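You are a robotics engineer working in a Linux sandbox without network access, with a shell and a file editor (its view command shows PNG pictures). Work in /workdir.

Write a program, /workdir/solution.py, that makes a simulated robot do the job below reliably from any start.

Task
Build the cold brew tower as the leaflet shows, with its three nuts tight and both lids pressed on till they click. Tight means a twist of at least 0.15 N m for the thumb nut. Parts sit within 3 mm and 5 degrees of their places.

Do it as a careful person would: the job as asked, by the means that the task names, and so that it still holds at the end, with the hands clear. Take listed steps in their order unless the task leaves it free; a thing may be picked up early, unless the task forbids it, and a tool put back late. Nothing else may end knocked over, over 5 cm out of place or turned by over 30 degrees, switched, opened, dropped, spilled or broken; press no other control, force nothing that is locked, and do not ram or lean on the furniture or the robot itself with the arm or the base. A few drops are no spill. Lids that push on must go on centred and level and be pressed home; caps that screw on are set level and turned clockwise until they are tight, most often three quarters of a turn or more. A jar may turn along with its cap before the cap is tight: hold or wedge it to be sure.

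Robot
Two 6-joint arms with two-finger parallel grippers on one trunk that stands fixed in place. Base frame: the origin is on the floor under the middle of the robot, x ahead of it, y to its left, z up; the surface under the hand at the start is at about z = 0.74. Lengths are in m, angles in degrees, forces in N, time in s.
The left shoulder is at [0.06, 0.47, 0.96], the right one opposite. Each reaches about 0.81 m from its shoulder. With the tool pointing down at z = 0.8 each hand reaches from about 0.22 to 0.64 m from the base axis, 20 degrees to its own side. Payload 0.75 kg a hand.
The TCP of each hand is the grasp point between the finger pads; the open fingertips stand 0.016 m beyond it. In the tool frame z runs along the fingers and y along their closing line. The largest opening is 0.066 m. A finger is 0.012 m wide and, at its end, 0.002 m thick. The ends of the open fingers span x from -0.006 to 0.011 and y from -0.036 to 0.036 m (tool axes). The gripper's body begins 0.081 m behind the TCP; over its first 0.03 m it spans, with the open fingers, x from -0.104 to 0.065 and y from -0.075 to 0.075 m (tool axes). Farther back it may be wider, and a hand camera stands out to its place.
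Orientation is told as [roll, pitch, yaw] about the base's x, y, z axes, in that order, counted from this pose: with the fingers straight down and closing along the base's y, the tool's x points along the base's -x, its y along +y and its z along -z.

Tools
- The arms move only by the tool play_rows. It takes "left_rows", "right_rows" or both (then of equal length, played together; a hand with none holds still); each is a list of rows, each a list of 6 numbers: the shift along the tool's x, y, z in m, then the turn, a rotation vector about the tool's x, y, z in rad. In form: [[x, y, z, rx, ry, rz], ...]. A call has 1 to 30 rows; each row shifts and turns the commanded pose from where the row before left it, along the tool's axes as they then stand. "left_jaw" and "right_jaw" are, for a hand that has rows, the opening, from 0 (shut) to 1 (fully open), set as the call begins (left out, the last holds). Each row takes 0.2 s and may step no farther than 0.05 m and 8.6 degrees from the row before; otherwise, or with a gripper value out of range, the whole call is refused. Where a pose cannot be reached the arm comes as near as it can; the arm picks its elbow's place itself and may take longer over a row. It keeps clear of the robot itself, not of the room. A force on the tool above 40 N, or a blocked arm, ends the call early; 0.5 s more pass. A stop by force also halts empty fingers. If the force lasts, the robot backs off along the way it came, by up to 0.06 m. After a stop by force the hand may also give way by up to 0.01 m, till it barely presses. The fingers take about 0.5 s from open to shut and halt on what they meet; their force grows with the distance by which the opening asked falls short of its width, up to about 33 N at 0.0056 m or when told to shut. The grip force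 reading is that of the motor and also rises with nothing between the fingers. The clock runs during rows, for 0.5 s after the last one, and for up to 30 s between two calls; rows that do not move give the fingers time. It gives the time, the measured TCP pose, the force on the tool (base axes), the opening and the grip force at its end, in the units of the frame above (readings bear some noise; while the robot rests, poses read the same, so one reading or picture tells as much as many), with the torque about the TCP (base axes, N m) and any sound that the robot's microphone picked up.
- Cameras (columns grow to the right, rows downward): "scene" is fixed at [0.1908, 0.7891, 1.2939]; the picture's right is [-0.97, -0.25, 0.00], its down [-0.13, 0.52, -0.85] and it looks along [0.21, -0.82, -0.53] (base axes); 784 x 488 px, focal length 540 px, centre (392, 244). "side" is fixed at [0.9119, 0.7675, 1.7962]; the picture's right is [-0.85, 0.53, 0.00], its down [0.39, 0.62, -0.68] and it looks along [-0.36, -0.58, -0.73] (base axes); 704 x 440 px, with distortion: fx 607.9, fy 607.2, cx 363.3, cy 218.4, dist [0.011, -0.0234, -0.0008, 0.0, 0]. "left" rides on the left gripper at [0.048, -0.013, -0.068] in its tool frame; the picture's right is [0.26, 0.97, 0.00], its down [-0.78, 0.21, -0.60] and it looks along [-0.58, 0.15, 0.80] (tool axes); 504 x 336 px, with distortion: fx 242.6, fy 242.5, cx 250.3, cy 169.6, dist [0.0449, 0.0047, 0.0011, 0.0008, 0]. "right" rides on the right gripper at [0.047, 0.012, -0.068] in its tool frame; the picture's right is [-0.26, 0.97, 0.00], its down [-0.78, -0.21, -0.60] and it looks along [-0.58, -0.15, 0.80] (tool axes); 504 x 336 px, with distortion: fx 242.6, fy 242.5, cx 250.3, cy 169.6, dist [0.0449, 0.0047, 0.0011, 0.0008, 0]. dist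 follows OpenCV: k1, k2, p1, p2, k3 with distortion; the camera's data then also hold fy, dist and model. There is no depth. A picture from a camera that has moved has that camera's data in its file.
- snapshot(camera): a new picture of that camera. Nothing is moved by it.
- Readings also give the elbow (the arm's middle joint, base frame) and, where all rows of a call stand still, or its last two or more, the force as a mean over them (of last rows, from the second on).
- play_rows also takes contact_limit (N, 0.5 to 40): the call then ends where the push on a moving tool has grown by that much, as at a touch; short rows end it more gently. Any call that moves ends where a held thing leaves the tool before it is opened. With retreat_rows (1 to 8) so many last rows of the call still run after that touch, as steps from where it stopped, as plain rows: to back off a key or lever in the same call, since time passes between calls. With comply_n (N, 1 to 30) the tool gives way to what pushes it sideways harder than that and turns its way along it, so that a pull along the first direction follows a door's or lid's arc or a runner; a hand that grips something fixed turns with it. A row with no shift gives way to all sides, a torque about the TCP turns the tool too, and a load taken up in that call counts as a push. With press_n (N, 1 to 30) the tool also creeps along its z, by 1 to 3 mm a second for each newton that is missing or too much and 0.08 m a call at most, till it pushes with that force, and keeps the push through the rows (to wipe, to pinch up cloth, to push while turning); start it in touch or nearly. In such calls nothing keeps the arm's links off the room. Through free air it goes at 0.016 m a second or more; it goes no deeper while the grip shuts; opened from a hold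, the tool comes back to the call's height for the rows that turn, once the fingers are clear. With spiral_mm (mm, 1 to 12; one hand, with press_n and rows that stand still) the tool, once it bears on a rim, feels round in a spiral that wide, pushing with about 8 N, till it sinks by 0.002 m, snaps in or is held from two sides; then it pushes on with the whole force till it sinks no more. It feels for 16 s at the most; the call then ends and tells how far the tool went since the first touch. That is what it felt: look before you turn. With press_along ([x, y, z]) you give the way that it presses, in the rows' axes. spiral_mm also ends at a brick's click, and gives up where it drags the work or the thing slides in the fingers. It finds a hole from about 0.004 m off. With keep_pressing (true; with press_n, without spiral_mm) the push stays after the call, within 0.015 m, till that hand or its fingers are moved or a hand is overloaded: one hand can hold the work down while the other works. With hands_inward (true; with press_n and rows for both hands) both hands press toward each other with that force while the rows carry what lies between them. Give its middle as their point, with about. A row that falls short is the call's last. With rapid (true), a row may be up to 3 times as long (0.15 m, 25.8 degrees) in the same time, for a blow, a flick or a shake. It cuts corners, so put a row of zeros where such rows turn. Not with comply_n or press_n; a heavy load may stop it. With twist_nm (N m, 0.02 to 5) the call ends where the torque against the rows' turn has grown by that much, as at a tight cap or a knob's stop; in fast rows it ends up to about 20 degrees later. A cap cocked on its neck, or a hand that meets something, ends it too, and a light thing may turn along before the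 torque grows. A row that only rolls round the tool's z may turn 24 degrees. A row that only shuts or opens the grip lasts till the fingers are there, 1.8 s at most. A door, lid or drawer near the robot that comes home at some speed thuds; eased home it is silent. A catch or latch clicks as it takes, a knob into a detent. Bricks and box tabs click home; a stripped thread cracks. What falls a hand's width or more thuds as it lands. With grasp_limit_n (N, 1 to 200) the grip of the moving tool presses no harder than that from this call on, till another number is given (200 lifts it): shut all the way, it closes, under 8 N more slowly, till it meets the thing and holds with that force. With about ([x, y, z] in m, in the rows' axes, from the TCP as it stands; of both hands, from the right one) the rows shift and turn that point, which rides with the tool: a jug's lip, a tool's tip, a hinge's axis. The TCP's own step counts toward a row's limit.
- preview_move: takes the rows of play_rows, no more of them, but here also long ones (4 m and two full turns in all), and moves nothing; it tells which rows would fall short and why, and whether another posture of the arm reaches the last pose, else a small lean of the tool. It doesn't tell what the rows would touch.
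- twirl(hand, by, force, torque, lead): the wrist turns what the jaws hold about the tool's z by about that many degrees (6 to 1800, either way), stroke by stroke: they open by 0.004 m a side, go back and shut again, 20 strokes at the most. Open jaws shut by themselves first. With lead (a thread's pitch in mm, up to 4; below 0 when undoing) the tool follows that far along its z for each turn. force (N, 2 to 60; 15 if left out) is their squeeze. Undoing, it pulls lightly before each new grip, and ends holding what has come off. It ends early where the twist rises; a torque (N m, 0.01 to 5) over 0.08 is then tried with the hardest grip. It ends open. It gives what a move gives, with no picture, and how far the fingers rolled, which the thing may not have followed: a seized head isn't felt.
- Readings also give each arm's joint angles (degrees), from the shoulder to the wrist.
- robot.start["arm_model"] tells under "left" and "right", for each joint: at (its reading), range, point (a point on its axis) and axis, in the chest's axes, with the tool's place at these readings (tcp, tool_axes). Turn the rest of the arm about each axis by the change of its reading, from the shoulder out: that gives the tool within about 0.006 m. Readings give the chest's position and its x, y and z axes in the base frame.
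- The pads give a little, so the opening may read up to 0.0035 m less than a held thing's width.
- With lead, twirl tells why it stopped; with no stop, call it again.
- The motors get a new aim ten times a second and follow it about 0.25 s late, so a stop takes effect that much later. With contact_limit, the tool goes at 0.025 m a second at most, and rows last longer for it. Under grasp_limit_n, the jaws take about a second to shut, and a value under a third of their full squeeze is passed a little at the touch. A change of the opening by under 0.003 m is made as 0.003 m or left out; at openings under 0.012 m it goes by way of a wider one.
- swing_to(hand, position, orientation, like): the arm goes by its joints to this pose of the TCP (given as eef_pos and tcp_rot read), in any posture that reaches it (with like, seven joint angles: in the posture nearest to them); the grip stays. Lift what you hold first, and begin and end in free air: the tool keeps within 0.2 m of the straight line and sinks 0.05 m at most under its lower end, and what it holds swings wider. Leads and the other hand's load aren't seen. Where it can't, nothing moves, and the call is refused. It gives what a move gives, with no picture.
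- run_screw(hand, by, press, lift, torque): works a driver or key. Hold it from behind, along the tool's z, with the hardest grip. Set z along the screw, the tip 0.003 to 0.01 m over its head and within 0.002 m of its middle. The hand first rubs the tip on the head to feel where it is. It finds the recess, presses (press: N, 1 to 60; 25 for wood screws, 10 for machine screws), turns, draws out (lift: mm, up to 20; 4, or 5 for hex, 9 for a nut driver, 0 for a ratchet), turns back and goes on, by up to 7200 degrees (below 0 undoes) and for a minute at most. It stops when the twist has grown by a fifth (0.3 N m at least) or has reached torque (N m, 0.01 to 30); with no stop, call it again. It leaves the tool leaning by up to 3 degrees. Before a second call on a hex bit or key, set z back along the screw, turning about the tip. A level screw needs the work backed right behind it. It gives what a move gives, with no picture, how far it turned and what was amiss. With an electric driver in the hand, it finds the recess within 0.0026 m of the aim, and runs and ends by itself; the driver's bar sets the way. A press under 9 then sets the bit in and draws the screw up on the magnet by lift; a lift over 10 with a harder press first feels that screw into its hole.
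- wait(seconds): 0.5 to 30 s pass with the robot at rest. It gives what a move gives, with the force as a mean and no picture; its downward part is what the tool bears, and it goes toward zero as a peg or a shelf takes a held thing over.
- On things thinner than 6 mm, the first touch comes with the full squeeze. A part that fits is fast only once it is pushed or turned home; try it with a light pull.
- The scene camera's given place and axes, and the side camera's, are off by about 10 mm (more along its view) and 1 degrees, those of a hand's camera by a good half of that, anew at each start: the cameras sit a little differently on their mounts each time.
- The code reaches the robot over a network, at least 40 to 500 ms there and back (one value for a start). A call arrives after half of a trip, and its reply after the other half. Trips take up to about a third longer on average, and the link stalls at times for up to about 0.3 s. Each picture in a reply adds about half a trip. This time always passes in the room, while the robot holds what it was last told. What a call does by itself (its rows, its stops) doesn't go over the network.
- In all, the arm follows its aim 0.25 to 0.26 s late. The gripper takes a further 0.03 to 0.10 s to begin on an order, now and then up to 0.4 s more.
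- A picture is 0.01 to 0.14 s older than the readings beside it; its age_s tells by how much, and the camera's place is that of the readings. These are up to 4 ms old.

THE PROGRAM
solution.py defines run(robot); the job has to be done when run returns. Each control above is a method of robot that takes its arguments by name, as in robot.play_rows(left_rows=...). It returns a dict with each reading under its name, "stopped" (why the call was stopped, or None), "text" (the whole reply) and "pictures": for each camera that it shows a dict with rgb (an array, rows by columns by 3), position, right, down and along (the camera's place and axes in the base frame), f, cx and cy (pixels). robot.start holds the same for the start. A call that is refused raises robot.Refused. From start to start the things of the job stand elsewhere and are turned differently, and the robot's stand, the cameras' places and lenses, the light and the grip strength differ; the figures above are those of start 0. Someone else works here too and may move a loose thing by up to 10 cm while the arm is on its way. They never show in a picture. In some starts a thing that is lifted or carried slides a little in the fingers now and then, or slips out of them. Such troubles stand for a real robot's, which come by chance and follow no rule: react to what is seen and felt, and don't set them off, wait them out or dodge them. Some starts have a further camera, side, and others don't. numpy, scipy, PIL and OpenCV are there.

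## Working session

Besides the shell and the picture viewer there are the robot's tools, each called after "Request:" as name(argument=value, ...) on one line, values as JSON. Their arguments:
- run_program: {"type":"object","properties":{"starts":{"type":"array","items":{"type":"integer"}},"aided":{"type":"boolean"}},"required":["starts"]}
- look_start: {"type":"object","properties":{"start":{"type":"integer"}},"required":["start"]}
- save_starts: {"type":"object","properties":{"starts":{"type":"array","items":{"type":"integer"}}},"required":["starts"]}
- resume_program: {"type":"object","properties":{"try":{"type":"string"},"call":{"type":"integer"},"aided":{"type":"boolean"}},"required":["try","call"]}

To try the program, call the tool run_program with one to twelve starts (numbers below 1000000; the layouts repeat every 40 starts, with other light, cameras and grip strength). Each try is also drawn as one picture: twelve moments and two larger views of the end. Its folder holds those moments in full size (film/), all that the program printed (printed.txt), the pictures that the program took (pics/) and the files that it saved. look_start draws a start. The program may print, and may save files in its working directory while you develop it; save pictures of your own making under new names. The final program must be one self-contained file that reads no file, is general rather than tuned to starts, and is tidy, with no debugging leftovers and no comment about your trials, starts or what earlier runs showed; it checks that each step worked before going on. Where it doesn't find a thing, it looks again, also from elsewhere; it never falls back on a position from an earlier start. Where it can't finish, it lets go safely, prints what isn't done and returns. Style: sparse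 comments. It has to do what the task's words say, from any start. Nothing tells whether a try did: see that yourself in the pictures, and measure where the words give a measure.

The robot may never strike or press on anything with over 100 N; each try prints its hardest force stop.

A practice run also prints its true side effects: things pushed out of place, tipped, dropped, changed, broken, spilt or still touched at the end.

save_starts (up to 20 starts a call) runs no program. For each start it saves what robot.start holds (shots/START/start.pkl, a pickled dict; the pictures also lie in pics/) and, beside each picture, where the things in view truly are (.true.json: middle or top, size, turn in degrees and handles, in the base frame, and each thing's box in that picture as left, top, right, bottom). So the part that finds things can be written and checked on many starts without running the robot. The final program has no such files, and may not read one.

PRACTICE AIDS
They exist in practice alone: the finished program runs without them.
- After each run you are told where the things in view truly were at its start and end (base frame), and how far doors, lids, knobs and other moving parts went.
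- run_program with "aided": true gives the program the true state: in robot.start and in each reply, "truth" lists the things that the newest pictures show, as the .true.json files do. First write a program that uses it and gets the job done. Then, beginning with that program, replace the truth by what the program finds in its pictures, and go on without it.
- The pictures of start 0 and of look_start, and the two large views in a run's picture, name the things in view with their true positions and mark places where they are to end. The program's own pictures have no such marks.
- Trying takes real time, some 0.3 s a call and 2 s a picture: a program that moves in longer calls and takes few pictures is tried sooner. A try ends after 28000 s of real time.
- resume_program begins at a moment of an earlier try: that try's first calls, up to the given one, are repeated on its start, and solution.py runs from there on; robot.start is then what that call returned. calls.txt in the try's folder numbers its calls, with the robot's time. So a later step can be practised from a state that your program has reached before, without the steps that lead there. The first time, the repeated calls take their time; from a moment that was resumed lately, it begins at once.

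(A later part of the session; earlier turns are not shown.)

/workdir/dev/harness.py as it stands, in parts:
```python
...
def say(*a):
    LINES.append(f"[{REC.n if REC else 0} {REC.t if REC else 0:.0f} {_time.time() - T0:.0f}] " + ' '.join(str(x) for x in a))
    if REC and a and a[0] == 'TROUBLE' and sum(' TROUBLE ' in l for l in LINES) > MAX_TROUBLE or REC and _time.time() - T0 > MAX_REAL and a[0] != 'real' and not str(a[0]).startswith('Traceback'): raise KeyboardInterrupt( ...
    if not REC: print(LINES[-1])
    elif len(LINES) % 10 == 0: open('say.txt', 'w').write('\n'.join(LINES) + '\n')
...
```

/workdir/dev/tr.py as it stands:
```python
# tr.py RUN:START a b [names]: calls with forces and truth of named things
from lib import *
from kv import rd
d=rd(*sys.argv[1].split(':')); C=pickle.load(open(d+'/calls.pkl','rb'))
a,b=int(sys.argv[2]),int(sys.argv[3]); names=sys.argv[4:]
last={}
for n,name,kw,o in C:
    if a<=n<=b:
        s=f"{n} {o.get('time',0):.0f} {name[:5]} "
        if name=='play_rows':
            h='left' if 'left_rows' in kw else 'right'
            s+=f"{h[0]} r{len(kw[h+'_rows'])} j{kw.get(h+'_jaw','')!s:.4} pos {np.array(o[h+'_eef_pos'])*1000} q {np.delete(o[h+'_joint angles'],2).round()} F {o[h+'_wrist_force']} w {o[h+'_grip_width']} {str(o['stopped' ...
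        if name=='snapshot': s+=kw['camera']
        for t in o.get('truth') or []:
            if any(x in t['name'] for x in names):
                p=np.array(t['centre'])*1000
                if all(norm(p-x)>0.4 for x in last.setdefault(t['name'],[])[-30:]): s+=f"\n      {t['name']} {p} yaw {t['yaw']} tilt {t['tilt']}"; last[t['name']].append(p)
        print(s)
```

View /workdir/pics/m.png

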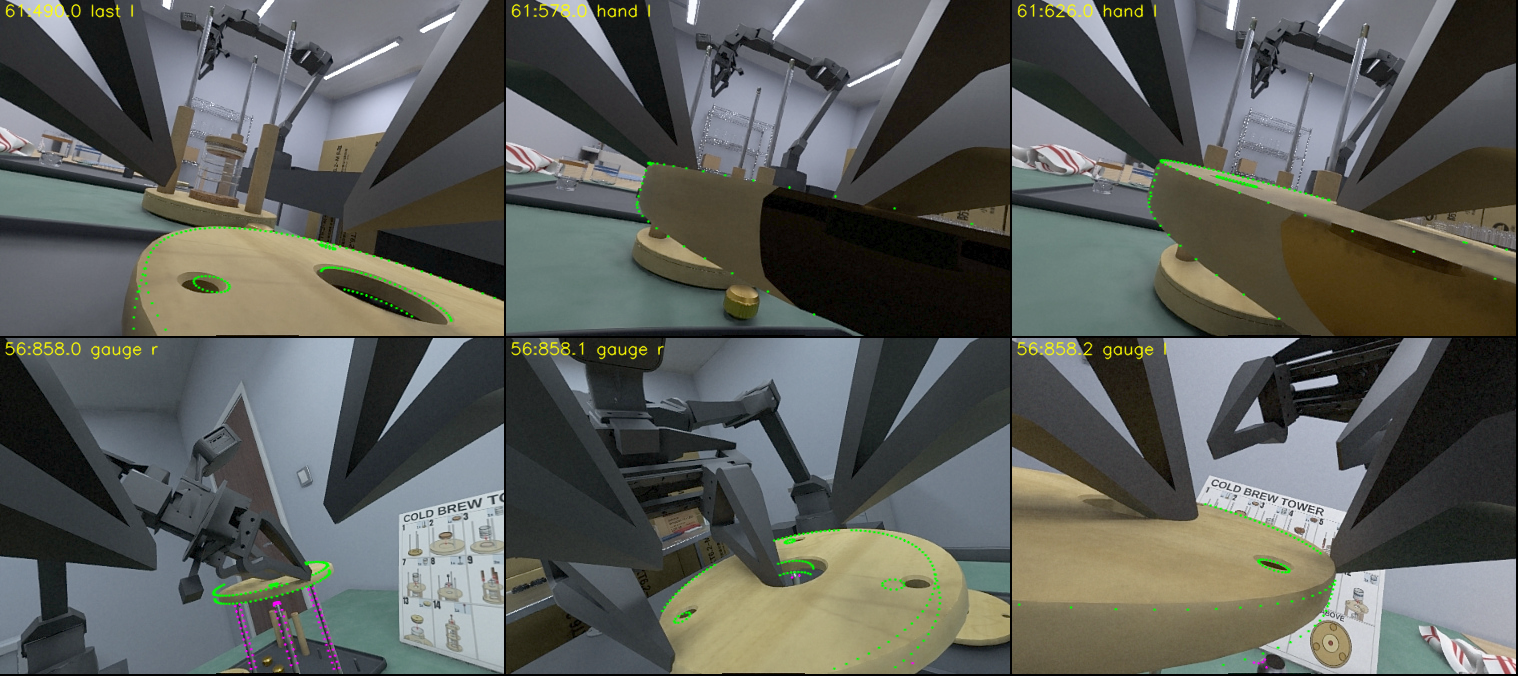

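```bash
cd /workdir; cat > dev/lg.sh <<'EOF'
#!/bin/sh
# lg.sh RUN START from to [width]
sed 's/np.float64//g; s/array//g' /workdir/runs/0$1_start$2/say.txt | awk -v a=$3 -v b=$4 '/^\[/{n=substr($1,2)+0} {if (n>=a && n<=b) print}' | sed -E 's/^\[([0-9]+) [0-9]+ [0-9]+\]/\1/; s/  +/ /g' | cut -c1-${5:-150}
EOF
chmod +x dev/lg.sh; echo 58; dev/lg.sh 24 58 400 610 | grep -v "in hand" | tail -62; echo 62; dev/lg.sh 24 62 395 470 | grep -v "xx"
```

```text
58
463 tower 0.74 917 [ 2.03 -0.27 0.56] [ 0.03 0.12 -0.34] 0.16 [('l', (3.6)), ('r', (1.7))]
463 CHECK beaker 0.44 258 [-1.05 0.11 -0.25] [-0.12 -0.74]
463 CHECKPOINT 2
463 ===== brown lid
468 inspect brown lid 1.21 [ 0.5 -0.91 -0.76] [ 343.33 -382.35 747.45]
468 plan brown lid right 0.59 (0.0155, 13, ([ 21., 22., 124., -13., 44., 145.]))
473 last look 0.93 142 1.1 [ 0.21 0.04 -0.14]
479 grip 18.8 [ 0.4 -0.48 0.61]
481 bring 0.43 [[58.0, 28.0, 59.0, -1.0, 80.0, 6.0], [58.0, 36.0, 80.0, -2.0, 52.0, 7.0]]
491 tower 0.78 873 [0.82 1.91 1.3 ] [-0.11 0.17 -0.55] 0.35 [('r', (3.1)), ('l', (3.1)), ('l', (0.8))]
502 tower 0.77 697 [-0.65 0.31 -2.8 ] [ 0.23 0.23 -0.22] 0.48 [('r', (2.8)), ('l', (2.9)), ('l', (2.1))]
502 mate 0.44 178 [0.27 0.16 0.01]
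502 against 0.64 117 [ 2.05 -1.81 -2.06] [-0.26 0.77 0.04]
502 off [ 4.36 -3.95 17.31] 1.1 0.15
507 probed [-0.23 0.18 11.76] [-0.13 -0.5 -7.67] [-0.3 0.2 1.3]
509 tower 0.78 425 [ 0.08 -0.98 -1.28] [ 0.06 -0.04 -0.01] 0.44 [('r', (1.3)), ('l', (0.3))]
509 mate 0.45 80 [-0.39 0.29 -0.41]
509 against 0.75 54 [-0.84 -1.2 -0.09] [ 0.23 0.11 -0.04]
509 in? [ 1.57 -7.06 0.61]
510 lower -2 [0.48 1.99 2.59] [-4.2 -6.9 2.5]
518 tower 0.81 950 [-0.41 -2.02 -0.1 ] [-0.23 -0.17 0.33] 0.33 [('l', (1.4)), ('r', (1.2))]
518 CHECK brown lid 0.78 161 [1.03 1.11 1.01] [-0.33 0.33]
518 press left 0.66 11
529 force 3 [ 0.92 -1.58 4.91] [ 1.9 -4.2 7.4] 
530 force 6 [ 0.92 -1.49 4.81] [-0.1 -0.3 9. ] 
531 ODD play_rows {'heard': 'snap'}
531 force 9 [ 0.36 -0.91 3.83] [-1.5 3.8 12.6] snap
533 CHECKPOINT 3
533 ===== sleeve
539 inspect sleeve 1.18 [ 1.16 0.69 -1.54] [612.13 111.28 748.21]
539 plan sleeve left 1.17 (0.0, 45, ([-41., 51., 63., 48., 39., -72.]))
543 last look 0.81 59 1.0 [-0.08 0.32 -0.46]
548 grip 17.0 [0.15 0.38 0.45]
550 bring 1.08 [[-41.0, 38.0, 43.0, -46.0, 77.0, 68.0], [-41.0, 48.0, 70.0, -60.0, 55.0, 100.0]]
562 tower 0.73 122 [ 0.13 0.51 -0.6 ] [ 0.01 -0.04 0.01] 0.3 [('r', (0.2)), ('r', (1.7))]
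562 mate 0.8 66 [-0.02 0.02 -0.03]
562 against 0.17 32 [-0.1 -0.96 -2.05] [-0.24 -0.89 0.2 ]
562 off [ 1.4 4.48 227.21] 4.9 0.82
570 probed [ 0.38 -0.75 217.55] [-0.33 -0.72 -6.23] [ 8.6 -7.4 1.8]
572 tower 0.68 82 [ 0.98 -1.07 2.11] [ 0.02 0. -0.06] 0.29 [('l', (0.2)), ('r', (0.2))]
572 mate 0.73 16 [-0.02 -0.01 0. ]
572 against 0.23 21 [-0.39 -0.62 -1.05] [-0.01 0. 0.01]
572 in? [ 0.4 -9.49 0.18]
573 lower 171 [-0.02 -1.75 1.35] [ 2.2 -2.4 3.4]
574 lower 137 [-0.2 -6.11 10.4 ] [ 0.6 -3.2 5.9]
581 tower 0.64 104 [ 0.29 -0.43 0.08] [-0. 0. -0.45] 0.29 [('l', (0.8)), ('r', (0.8))]
581 mate 0.0 0 [0. 0. 0.]
581 against 0.37 50 [ 0.11 -1.35 2.23] [0.03 0.85 0.22]
582 lower 110 [ 5.93 -7.36 23.65] [ 7.8 -8.7 7.6]
588 tower 0.61 112 [-0. 1.17 -0.08] [-0.02 0.05 0.7 ] 0.35 [('l', (0.9)), ('r', (0.3))]
588 mate 0.0 0 [0. 0. 0.]
588 against 0.41 64 [-1.5 -5.39 1.59] [ 0.78 1.09 -0.84]
589 lower 106 [10.04 -8.56 32.5 ] [ 6.8 -6.3 9.6]
595 tower 0.62 110 [ 0.73 -0.65 0.13] [0.02 0.03 3.84] 0.36 [('r', (1.9)), ('r', (2.6))]
595 mate 0.92 11 [ 0.43 -0.19 -0. ]
595 against 0.42 61 [-3.16 -2.58 0.12] [-0.28 1.03 0.78]
596 ODD play_rows {'heard': 'thud, thud'}
603 tower 0.73 122 [-1.04 -3.22 0.42] [ 0.07 -0.03 2. ] 0.3 [('r', (2.5)), ('l', (1.2))]
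603 CHECK sleeve 0.0 0 [0. 0. 0.] [-0. 0.]
608 tower 0.7 818 [ 1.14 -1.23 0.74] [ 0.02 -0.05 0.87] 0.25 [('r', (1.8)), ('l', (1.4)), ('l', (2.3)), ('l', (2.9))]
608 CHECK sleeve 0.28 34 [ 3.62 -1.51 -4.58] [ 1.55 -1.76]
608 TROUBLE Trouble("the sleeve isn't in its place")
62
396 tower 0.84 954 [ 0.78 -0.42 -0.79] [-0.05 0.02 -0.64] 0.36 [('l', (4.9)), ('r', (0.1))]
396 CHECK brown lid 0.81 185 [0.1 1.87 1.15] [-0.23 -0.45]
396 press left 0.72 13
406 force 3 [-0.09 0.85 -0.21] [0. 0.6 1.5] 
407 force 6 [-0.34 1.25 -0.56] [ 0.9 -0.2 4.9] 
408 force 9 [-0.32 1.18 -0.86] [ 0.5 -0.9 10. ] 
409 ODD play_rows {'heard': 'snap'}
409 force 12 [-0.28 1.06 -2.05] [ 1.7 -2.9 15.2] snap
411 CHECKPOINT 3
411 ===== sleeve
418 inspect sleeve 1.13 [ 0.12 -0.16 -0.24] [542.52 105.63 747.91]
418 plan sleeve left 1.17 (0.0, 45, ([-50., 52., 60., 50., 63., -96.]))
422 last look 0.7 47 0.99 [-0.06 -0.02 -0.17]
425 grip 16.6 [ 0.5 0.25 -0.29]
427 in hand 2 0.71 66 pad [2.07 1.49 1.01] foot [-9.94 -4.98 1.94] [ 0.58 9.62 -0.49] 16.6
427 bring 1.01 [[-40.0, 38.0, 44.0, -53.0, 83.0, 76.0], [-40.0, 49.0, 69.0, -62.0, 63.0, 108.0]]
430 in hand 1 0.69 58 pad [ 0.66 0.22 -3.91] foot [-2.86 -1.94 -3.92] [ 0.22 2.75 -0.28] 16.6
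441 in hand 1 0.72 60 pad [-0.29 -0.08 -0.04] foot [-1.48 -0.65 -0.06] [ 0.01 0.89 -0.02] 16.6
441 tower 0.72 84 [-1.83 0.68 -0.02] [-0.02 -0.01 0.62] 0.34 [('r', (0.7)), ('r', (3.0))]
441 mate 0.77 60 [-0.06 0.03 -0.14]
441 against 0.24 42 [ 1.23 0.03 -1.27] [ 0.35 -0.44 -0.58]
441 off [ 1.4 1.29 233.38] 0.8 1.0
448 probed [ -1.34 0.06 220.26] [-1.02 0.08 -4.9 ] [ 6.3 -5.1 1.5]
450 in hand 1 0.65 54 pad [-0.22 -0.33 -0.05] foot [-0.85 -0.14 -0.04] [-0.15 0.33 0.25] 16.6
450 tower 0.85 11 [ 0.06 -0.06 -0. ] [-0. 0. -0.03] 0.34 [('r', (0.0))]
450 TROUBLE Trouble("the tower isn't where it was")
456 in hand 1 0.71 61 pad [0.04 0.12 0. ] foot [ 0.27 -0.06 0. ] [ 0.09 -0.09 -0.15] 16.6
459 in hand 1 0.61 53 pad [0.48 0.19 0.02] foot [ 1.1 -0.53 0.02] [ 0.32 -0.19 -0.52] 16.6
464 set down sleeve [446.58 -14.98 743.3 ]
470 tower 0.83 830 [-1. -0.97 -2.57] [ 0.08 -0.11 -0.24] 0.4 [('l', (0.7)), ('r', (0.8))]
470 tower 0.83 828 [ 0. -0.01 0.01] [-0.01 -0. 0.01] 0.39 [('l', (0.1)), ('r', (0.1))]
470 tower 0.83 830 [-0. 0. 0.] [-0. 0. -0.] 0.39 [('l', (0.0)), ('r', (0.0))]
```

```bash
cd /workdir/dev; export OMP_NUM_THREADS=1; python3 tr.py 24:58 566 574 sleeve | cut -c1-150 | grep -v "\[6"; python3 tr.py 24:62 423 466 sleeve | grep -E "sleeve|j0" | grep -v "\[55" | cut -c1-150; python3 ks.py 24:58:562:gauge 24:58:572:gauge 24:62:441:gauge 24:62:459:hand full=1
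```

```text
566 1084 play_ l r2 j pos [ 412.8  -24.8 1066.4] q [ 41.  35.  52.  48.  72. -74.] F [2.8, -4.0, -0.1] w 0.017 
      bamboo sleeve [ 415.  -31. 1028.] yaw -17.0 tilt 10
567 1085 play_ l r2 j pos [ 412.4  -24.4 1065.9] q [ 41.  35.  52.  48.  72. -74.] F [-2.0, 0.0, 0.6] w 0.017 
568 1086 play_ l r2 j pos [ 413.3  -24.2 1061. ] q [ 41.  36.  52.  48.  72. -74.] F [-5.0, 3.3, -1.4] w 0.017 
      bamboo sleeve [ 415.  -30. 1023.] yaw -17.0 tilt 10
569 1087 play_ l r2 j pos [ 413.7  -25.2 1062.1] q [ 41.  36.  52.  48.  72. -75.] F [8.9, -7.9, 2.4] w 0.017 
      bamboo sleeve [ 416.  -32. 1025.] yaw -17.0 tilt 10
570 1089 play_ l r4 j pos [ 412.7  -24.8 1053.3] q [ 41.  35.  54.  49.  70. -76.] F [8.6, -7.4, 1.8] w 0.017 
      bamboo sleeve [ 415.  -32. 1016.] yaw -17.0 tilt 11
571 0 snaps right
572 0 snaps left
573 1091 play_ l r7 j pos [ 413.4  -26.9 1019.1] q [ 41.  36.  59.  51.  66. -82.] F [2.2, -2.4, 3.4] w 0.017 
      bamboo sleeve [416. -38. 982.] yaw -17.0 tilt 18
574 1093 play_ l r7 j pos [412.1 -29.3 993.5] q [ 41.  37.  64.  54.  63. -87.] F [0.6, -3.2, 5.9] w 0.017 
      bamboo sleeve [412. -51. 963.] yaw -13.0 tilt 38
425 952 play_ l r1 j0.0 pos [543.9  92.5 840.6] q [ 51.  52.  61. -52.  60.  95.] F [2.1, -2.8, 2.8] w 0.0166 
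      bamboo sleeve [ 403.  -19. 1078.] yaw -47.0 tilt 10
      bamboo sleeve [ 404.  -21. 1037.] yaw -47.0 tilt 11
      bamboo sleeve [ 404.  -21. 1036.] yaw -47.0 tilt 13
      bamboo sleeve [ 403.  -21. 1039.] yaw -47.0 tilt 13
      bamboo sleeve [ 404.  -21. 1042.] yaw -47.0 tilt 13
      bamboo sleeve [ 404.  -21. 1043.] yaw -46.0 tilt 13
      bamboo sleeve [ 404.  -20. 1044.] yaw -46.0 tilt 13
      bamboo sleeve [ 404.  -20. 1045.] yaw -46.0 tilt 13
      bamboo sleeve [ 404.  -20. 1046.] yaw -46.0 tilt 13
      bamboo sleeve [ 403.  -21. 1029.] yaw -46.0 tilt 14
      bamboo sleeve [ 401.  -20. 1031.] yaw -46.0 tilt 14
      bamboo sleeve [ 402.  -21. 1031.] yaw -46.0 tilt 14
      bamboo sleeve [ 403.  -21. 1032.] yaw -46.0 tilt 14
      bamboo sleeve [ 401.  -20. 1033.] yaw -46.0 tilt 14
      bamboo sleeve [ 401.  -20. 1022.] yaw -46.0 tilt 14
      bamboo sleeve [ 401.  -20. 1023.] yaw -46.0 tilt 14
      bamboo sleeve [ 399.  -19. 1038.] yaw -47.0 tilt 14
      bamboo sleeve [ 399.  -19. 1039.] yaw -47.0 tilt 14
      bamboo sleeve [ 400.  -19. 1039.] yaw -47.0 tilt 14
      bamboo sleeve [ 453.  -16. 1045.] yaw -32.0 tilt 15
      bamboo sleeve [455. -17. 863.] yaw -32.0 tilt 14
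      bamboo sleeve [455. -17. 862.] yaw -32.0 tilt 14
      bamboo sleeve [454. -16. 800.] yaw -32.0 tilt 14
      bamboo sleeve [454. -16. 790.] yaw -32.0 tilt 14
462 1020 play_ l r1 j0.38 pos [450.8  -5.7 825.4] q [  37.   51.   73.   71.   51. -113.] F [0.3, -1.1, 0.8] w 0.0256 
      bamboo sleeve [451.  30. 756.] yaw -26.0 tilt 81
```

View /workdir/pics/m.png

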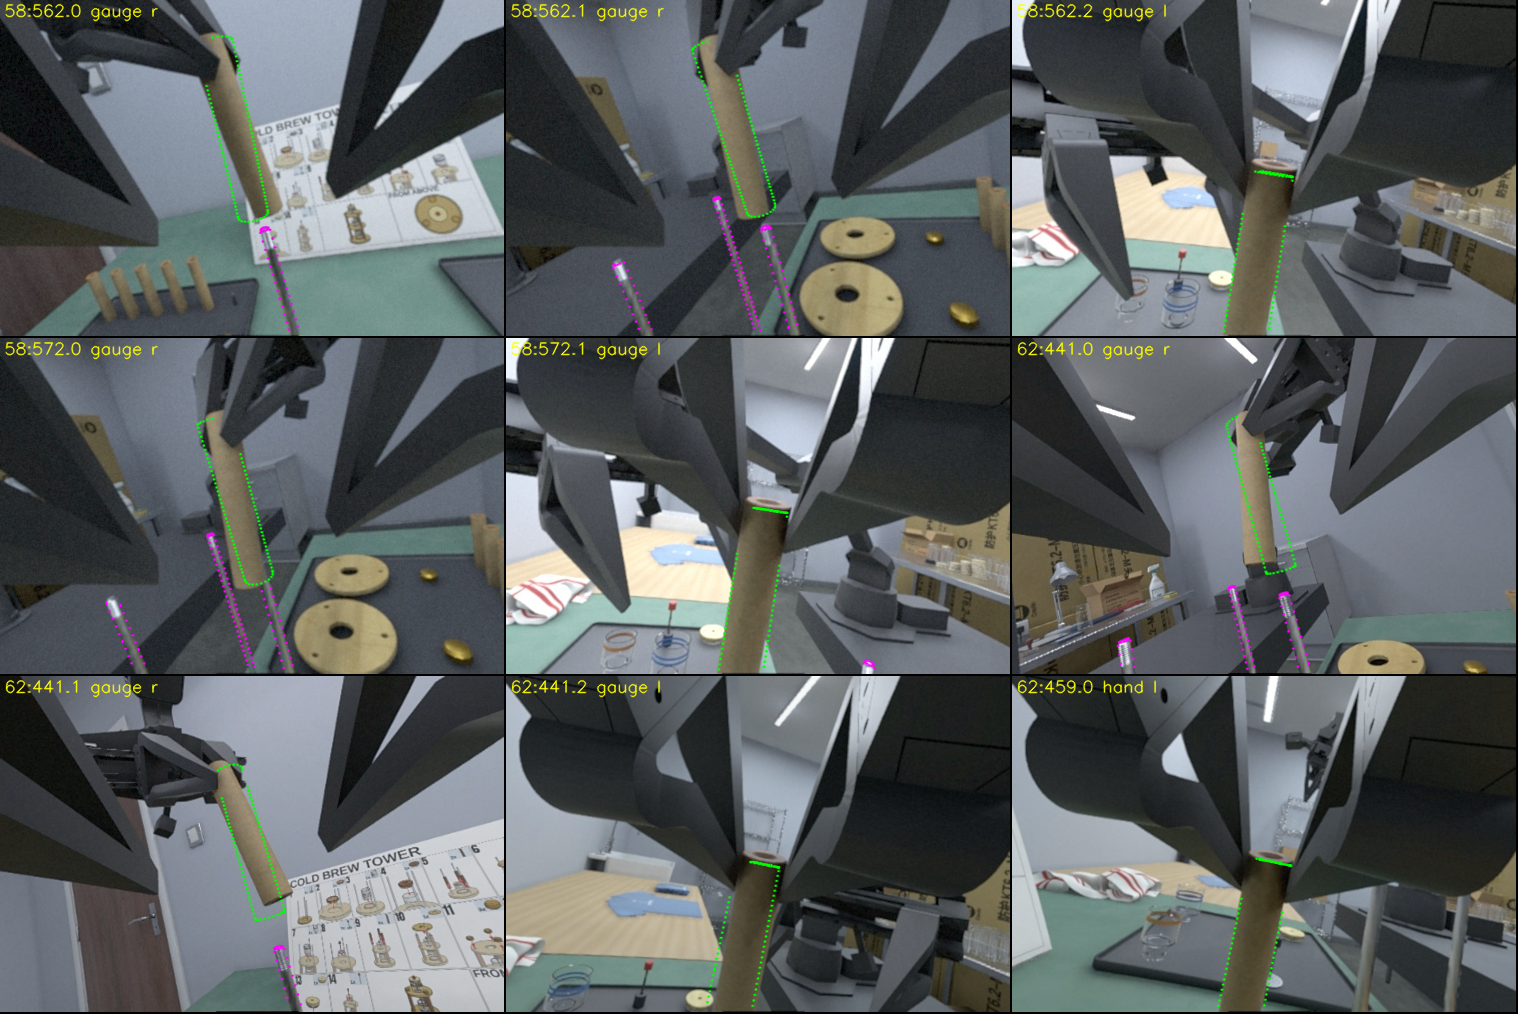

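```bash
cd /workdir; wc -l src/*.py dev/*.py; ls runs | tail -15
```

```text
   184 src/a_kin.py
   151 src/b_space.py
   189 src/c_arm.py
   282 src/d_view.py
    94 src/e_parts.py
   148 src/f_fit.py
   129 src/g_find.py
   159 src/h_bench.py
    74 src/i_grips.py
   270 src/j_hands.py
   525 src/k_tower.py
    19 dev/a1.py
    16 dev/a2.py
     9 dev/a3.py
    16 dev/a4.py
     9 dev/a5.py
     7 dev/a6.py
    11 dev/a7.py
    41 dev/base.py
    22 dev/c1.py
    49 dev/c2.py
     4 dev/c3.py
     9 dev/c4.py
    16 dev/c5.py
    32 dev/cal0.py
    12 dev/chk1.py
    15 dev/co.py
     9 dev/co2.py
    18 dev/co3.py
     5 dev/d0.py
    48 dev/d1.py
    32 dev/d2.py
    25 dev/d3.py
    19 dev/d4.py
    57 dev/design.py
    10 dev/dry.py
    35 dev/e1.py
   382 dev/e2.py
    10 dev/ed.py
    39 dev/ex2.py
    49 dev/ex3.py
    41 dev/ex4.py
    32 dev/fake0.py
    38 dev/fake1.py
     6 dev/fake2.py
    17 dev/fr1.py
    33 dev/fr2.py
     1 dev/full.py
    44 dev/ga.py
    26 dev/gb.py
    11 dev/h1.py
    16 dev/h2.py
    23 dev/h3.py
    21 dev/h4.py
    13 dev/h5.py
     4 dev/h6.py
    70 dev/harness.py
    35 dev/kin.py
    27 dev/ks.py
    30 dev/kv.py
    19 dev/lib.py
    13 dev/m1.py
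    17 dev/mont.py
    28 dev/p1.py
    12 dev/p2.py
    15 dev/plot.py
    23 dev/pre.py
    12 dev/prep.py
    12 dev/r1.py
     1 dev/r2.py
    17 dev/rg.py
    21 dev/seq.py
    21 dev/sfm0.py
    28 dev/sfm1.py
    45 dev/sfm2.py
    52 dev/sfm3.py
    34 dev/sfm4.py
    27 dev/sfm5.py
    17 dev/t_cal.py
    18 dev/tr.py
     5 dev/v1.py
    13 dev/v2.py
     9 dev/v3.py
    25 dev/v4.py
    34 dev/v5.py
    16 dev/v6.py
    11 dev/v7.py
    52 dev/x1.py
    20 dev/x2.py
    25 dev/x3.py
    38 dev/x4.py
    12 dev/x5.py
    19 dev/x6.py
     4 dev/y1.py
    48 dev/y2.py
  4481 total
021_start6
021_start8
021_start9
022_start4
023_start4
024_start53
024_start54
024_start55
024_start56
024_start57
024_start58
024_start59
024_start60
024_start61
024_start62
```

```bash
cd /workdir; cat src/a_kin.py src/b_space.py
```

```text
"""Builds the cold brew tower with two arms, guided by the hand cameras."""
import collections
import functools
import itertools

import cv2
import numpy as np
from scipy import ndimage, sparse
from scipy.spatial import ConvexHull, cKDTree
from scipy.spatial.transform import Rotation

MM = 0.001
DEG = np.pi / 180
UP = np.array([0.0, 0.0, 1.0])
TABLE, TRAY = 0.74, 0.745


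class Trouble(Exception):
    pass


class Halted(Trouble):
    pass


# ---------------------------------------------------------------- kinematics

SHOULDER = {"left": np.array([0.06, 0.47, 0.96]), "right": np.array([0.06, -0.47, 0.96])}
SENSE = {"left": np.array([-1, 1, 1, -1, 1, -1.0]), "right": np.ones(6)}
UPPER_ARM, FOREARM, HAND = np.array([0.05955, 0.0, 0.3]), 0.3, 0.19974
LOWEST = np.radians([-110, -60, 22, -160, -80, -162])
HIGHEST = np.radians([110, 66, 160, 160, 119, 162])
DOWN = np.diag([-1.0, 1.0, -1.0])


def norm(v):
    return np.linalg.norm(v, axis=-1)


def unit(v):
    return v / norm(v)[..., None]


def turn(axis, angle):
    c, s = np.cos(angle), np.sin(angle)
    i, j = (axis + 1) % 3, (axis + 2) % 3
    m = np.zeros(np.shape(angle) + (3, 3))
    m[..., axis, axis] = 1
    m[..., i, i], m[..., j, j], m[..., j, i], m[..., i, j] = c, c, s, -s
    return m


def from_rotvec(v):
    return Rotation.from_rotvec(v).as_matrix()


def to_rotvec(m):
    return Rotation.from_matrix(m).as_rotvec()


def frame(rotation=None, position=(0, 0, 0)):
    rotation = np.eye(3) if rotation is None else rotation
    t = np.zeros(np.broadcast_shapes(rotation.shape[:-2], np.shape(position)[:-1]) + (4, 4))
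    t[..., :3, :3], t[..., :3, 3], t[..., 3, 3] = rotation, position, 1
    return t


def inverse(t):
    return np.linalg.inv(t)


def carry(t, points):
    return np.asarray(points) @ np.swapaxes(t[..., :3, :3], -1, -2) + (
        t[..., None, :3, 3] if t.ndim > 2 else t[:3, 3])


def shifted(t, shift):
    return frame(t[..., :3, :3], t[..., :3, 3] + shift)


def heading(angle):
    return np.array([np.cos(angle), np.sin(angle), 0.0])


def bearing(v):
    return np.arctan2(v[1], v[0])


def wrap(angle, period=2 * np.pi):
    return (angle + period / 2) % period - period / 2


def aim(azimuth, tilt, roll=0.0):
    """Tool axes with the fingers leaning by tilt from straight down towards azimuth."""
    return turn(2, azimuth) @ turn(1, -tilt) @ DOWN @ turn(2, roll)


def links(hand, q):
    """The tool's pose, a point on each joint's axis, and the axes."""
    q = np.asarray(q)
    waist = turn(2, q[..., 0])
    upper = waist @ turn(1, q[..., 1])
    fore = upper @ turn(1, q[..., 2])
    rolled = fore @ turn(2, q[..., 3])
    tool = rolled @ turn(1, q[..., 4]) @ turn(2, q[..., 5])
    elbow = SHOULDER[hand] + upper @ UPPER_ARM
    wrist = elbow + FOREARM * fore[..., 2]
    shoulder = SHOULDER[hand] + 0 * elbow
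    points = np.stack([shoulder, shoulder, elbow, wrist, wrist, wrist], -2)
    axes = np.stack([waist[..., 2], waist[..., 1], waist[..., 1], fore[..., 2], rolled[..., 1], tool[..., 2]], -2)
    return frame(tool, wrist + HAND * tool[..., 2]), points, axes


def forward(hand, q):
    return links(hand, q)[0]


def jacobian(hand, q, point=None):
    pose, points, axes = links(hand, q)
    point = pose[:3, 3] if point is None else point
    return np.hstack([np.cross(axes, point - points), axes]).T


def joints(hand, pose, like=None):
    """Elbow-up joint angles for a pose, the wrist as near to like as it gets; None out of reach."""
    r = pose[:3, :3]
    w = pose[:3, 3] - HAND * r[:, 2] - SHOULDER[hand]
    d, upper = norm(w), norm(UPPER_ARM)
    if not 0.1 < d < upper + FOREARM:
        return None
    slope = np.arctan2(np.hypot(w[0], w[1]), w[2])
    q0 = bearing(w)
    q1 = slope - np.arccos((upper**2 + d * d - FOREARM**2) / (2 * upper * d)) - np.arctan2(UPPER_ARM[0], UPPER_ARM[2])
    q2 = slope + np.arccos((FOREARM**2 + d * d - upper**2) / (2 * FOREARM * d)) - q1
    m = (turn(2, q0) @ turn(1, q1 + q2)).T @ r
    near = 0.0 if like is None else like[3]
    q3 = near + wrap(np.arctan2(m[1, 2], m[0, 2]) - near, np.pi)
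    m = turn(2, q3).T @ m
    q4 = np.arctan2(m[0, 2], m[2, 2])
    m = turn(1, q4).T @ m
    q5 = np.arctan2(m[1, 0], m[0, 0])
    return np.array([q0, q1, q2, q3, q4, q5 if like is None else like[5] + wrap(q5 - like[5])])


def gravity_torque(hand, q):
    pose, points, axes = links(hand, q)
    elbow, wrist, along = points[..., 2, :], points[..., 3, :], pose[..., :3, 2]
    masses = [(0.8, (SHOULDER[hand] + elbow) / 2, 2), (0.7, 0.39 * elbow + 0.61 * wrist, 3),
              (0.75, wrist + 0.084 * along, 5)]
    return sum(-9.81 * mass * np.cross(axes, centre[..., None, :] - points)[..., 2] * (np.arange(6) < count)
               for mass, centre, count in masses)


def blend(start, end, count):
    """Poses evenly spaced from start (left out) to end."""
    t = np.arange(1, count + 1)[:, None] / count
    spin = to_rotvec(end[:3, :3] @ start[:3, :3].T)
    return frame(from_rotvec(t * spin) @ start[:3, :3], start[:3, 3] + t * (end[:3, 3] - start[:3, 3]))


def twisted(pose, twist):
    """A pose shifted and turned in its own axes."""
    return pose @ frame(from_rotvec(twist[3:]), twist[:3])


def apart(a, b):
    """Distance and angle between two poses."""
    return norm(a[..., :3, 3] - b[..., :3, 3]), norm(to_rotvec(a[..., :3, :3] @ np.swapaxes(b[..., :3, :3], -1, -2)))


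def trace(hand, poses, like=None):
    """Joint angles through a row of poses; None if one is out of reach."""
    path = []
    for pose in poses:
        like = joints(hand, pose, like)
        if like is None:
            return None
        path.append(like)


def leeway(path):
    """The least angle between a path and the ends of the joints' travel."""
    return min((path - LOWEST).min(), (HIGHEST - path).min())


# ---------------------------------------------------------------- clearance

# Cross-sections (z, x from, x to, y from, y to) in mm, in the axes of the right tool.
FINGER = [(16, -2, 8.5, 0, 2), (0, -8, 13, 0, 10), (-20, -17, 20, 1, 19), (-40, -25, 27, 2, 25),
          (-55, -30, 29, 3, 28), (-81, -21, 20, 3, 28)]
PALM = [[(-79, -26, 24, -75, 75), (-100, -30, 27, -75, 75), (-109, -30, 20, -75, 75)],
        [(-106, -40, 14, -20, 20), (-145, -43, 24, -27, 27), (-228, -30, 30, -32, 32)],
        [(-68, 55, 59, 4, 24), (-79, 44, 66, 4, 24), (-91, 48, 54, 4, 24)],
        [(-79, 20, 50, 8, 20), (-88, 20, 50, 8, 20)],
        [(-98, -110, -104, -23, 23), (-116, -121, -56, -23, 23), (-123, -123, -56, -23, 23), (-139, -92, -78, -23, 23)],
        [(-113, -70, -38, -16, 16), (-134, -70, -38, -16, 16)]]
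FULLY_OPEN = 0.066
LINK_RADIUS = 0.04


def pieces(hand, width):
    half = width / MM / 2
    fingers = [[(z, x0, x1, side * (half + y0), side * (half + y1)) for z, x0, x1, y0, y1 in FINGER] for side in (1, -1)]
    mirror = np.array([1, 1, 1, 1, 1] if hand == "right" else [1, 1, 1, -1, -1])
    return [np.array(piece) * mirror * MM for piece in fingers + PALM]


def spaced(a, b, step):
    return np.linspace(a, b, int(np.ceil(np.max(np.abs(np.subtract(b, a))) / step)) + 1)


def skin(sections, step):
    points = []
    levels = np.vstack([spaced(a, b, step)[1:] for a, b in zip(sections, sections[1:])])
    for i, (z, x0, x1, y0, y1) in enumerate([sections[0], *levels]):
        x, y = np.meshgrid(spaced(x0, x1, step), spaced(y0, y1, step))
        outside = np.ones(x.shape, bool)
        outside[1:-1, 1:-1] = i in (0, len(levels))
        points.append(np.column_stack([x[outside], y[outside], np.full(outside.sum(), z)]))
    return np.vstack(points)


@functools.lru_cache(None)
def hand_points(hand, width_mm, fine):
    steps = [0.005, 0.005, 0.009, 0.014, 0.008, 0.01, 0.009, 0.01] if fine else [0.02] * 8
    return np.vstack([skin(piece, step) for piece, step in zip(pieces(hand, width_mm * MM), steps)])


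@functools.lru_cache(None)
def hand_planes(hand, width_mm):
    return [ConvexHull(skin(piece, 1.0)).equations for piece in pieces(hand, width_mm * MM)]


def gap_to_rings(points, rings):
    """Distance from points to upright rings, each (x, y, inner radius, outer radius, low, high)."""
    if not len(rings):
        return np.ones(points.shape[:-1])
    x, y, z = np.moveaxis(points.astype(np.float32), -1, 0)[..., None]
    cx, cy, inner, outer, low, high = np.asarray(rings, np.float32).T
    r = np.sqrt((x - cx) ** 2 + (y - cy) ** 2)
    return np.maximum(np.maximum(r - outer, inner - r), np.maximum(z - high, low - z)).min(-1)


def gap_to_segment(points, a, b):
    t = np.clip((points - a) @ (b - a) / ((b - a) @ (b - a)), 0, 1)
    return norm(points - a - t[..., None] * (b - a))


class Space:
    """What one arm has to keep clear of, as things stand now."""

    def __init__(self, arm, rings, leaflet, width=None, load=True, other=True):
        self.hand, self.leaflet = arm.hand, leaflet
        self.rings = np.array([[*SHOULDER[h][:2], 0, 0.085, 0, 0.99] for h in SHOULDER] + list(rings))
        self.points = {fine: arm.points(fine, width, load) for fine in (True, False)}
        poses = np.array([arm.partner.pose, *arm.partner.ahead])
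        self.other = other and cKDTree(carry(poses, arm.partner.points(True)).reshape(-1, 3))
        self.other_links = links(arm.partner.hand, arm.partner.q)[1][[0, 2, 3]]

    def gap(self, points):
        x, y, z = np.moveaxis(points, -1, 0)
        centre, normal = self.leaflet
        behind = np.maximum((centre - points) @ normal, np.maximum(z - 1.01, np.abs(y - centre[1]) - 0.24))
        gap = np.minimum(np.minimum(z - TABLE + 0.006, behind), np.maximum(x - 0.19, z - 0.84))
        near = norm(self.rings[:, :2] - points.reshape(-1, 3)[:, :2].mean(0)) < self.rings[:, 3] + 0.33
        gap = np.minimum(gap, gap_to_rings(points, self.rings[near]))
        for a, b in zip(self.other_links, self.other_links[1:]):
            gap = np.minimum(gap, gap_to_segment(points, a, b) - LINK_RADIUS)
        if self.other:
            gap = np.minimum(gap, self.other.query(points, distance_upper_bound=0.08)[0])
        return gap

    def clearance(self, q, fine=True):
        tool, (shoulder, _, elbow, wrist, _, _), _ = links(self.hand, q)
        points = carry(tool, self.points[fine])
        forearm = self.gap(np.linspace(elbow, wrist, 10)).min() - LINK_RADIUS
        own = gap_to_segment(points, shoulder, elbow).min() - LINK_RADIUS
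        return min(self.gap(points).min(), forearm, own)

    def free(self, a, b, margin):
        """Whether the joints can go straight from a to b."""
        lever = np.array([0.75, 0.75, 0.55, 0.2, 0.22, 0.12]) @ np.abs(b - a)
        t = 0.0
        while t < 1:
            q = a + t * (b - a)
            gap = self.clearance(q, False) - 0.012
            if gap < margin:
                gap = self.clearance(q)
            if gap < margin:
                return False
            t += max(min(gap, 0.06) - margin / 2, 0.008) / max(lever, 1e-6)
        return True

    def route(self, start, goal, patience=600):
        """Corners of a free path for the joints, both ends included."""
        ends = min(self.clearance(start), self.clearance(goal))
        margin = min(0.022, 0.8 * ends) if ends > 0 else ends - MM
        if self.free(start, goal, margin):
            return [start, goal]
        trees = [[[start]], [[goal]]]
        for tree, height in itertools.product(trees, (0.04, 0.1, 0.18, 0.27)):
            root = tree[0][0]
            for back in (0.0, 0.4, 1.0):
                pose = forward(self.hand, root)
                q = joints(self.hand, shifted(pose, height * (UP - back * heading(root[0]))), root)
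                if q is not None and leeway(q) > 0 and self.free(root, q, margin):
                    tree.append([root, q])
                    break
        pairs = sorted(itertools.product(*trees), key=lambda pair: len(pair[0]) + len(pair[1]))
        for out, back in pairs[1:]:
            if self.free(out[-1], back[-1], margin):
                return out + back[::-1]
        return self.wander(trees, margin, patience)

    def wander(self, trees, margin, patience):
        rng = np.random.default_rng(0)
        for step in range(patience):
            mine, theirs = trees[step % 2], trees[1 - step % 2]
            wish = rng.uniform(LOWEST, HIGHEST) * [0.7, 0.7, 0.9, 0.6, 1, 0.7]
            branch = min(mine, key=lambda b: norm(b[-1] - wish))
            q = branch[-1] + (wish - branch[-1]) * min(1, rng.uniform(0.15, 1) / norm(wish - branch[-1]))
            if leeway(q) < 0 or not self.free(branch[-1], q, margin):
                continue
            mine.append(branch + [q])
            meeting = min(theirs, key=lambda b: norm(b[-1] - q))
            if self.free(q, meeting[-1], margin):
                path = (mine[-1] + meeting[::-1])[::-1 if step % 2 else 1]
                short = path[:1]
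                while len(path) > 1:
                    path = path[next(i for i in range(len(path) - 1, 0, -1)
                                     if i == 1 or self.free(path[0], path[i], margin)):]
                    short.append(path[0])
                return short
        raise Trouble(f"no free way for the {self.hand} arm")
```

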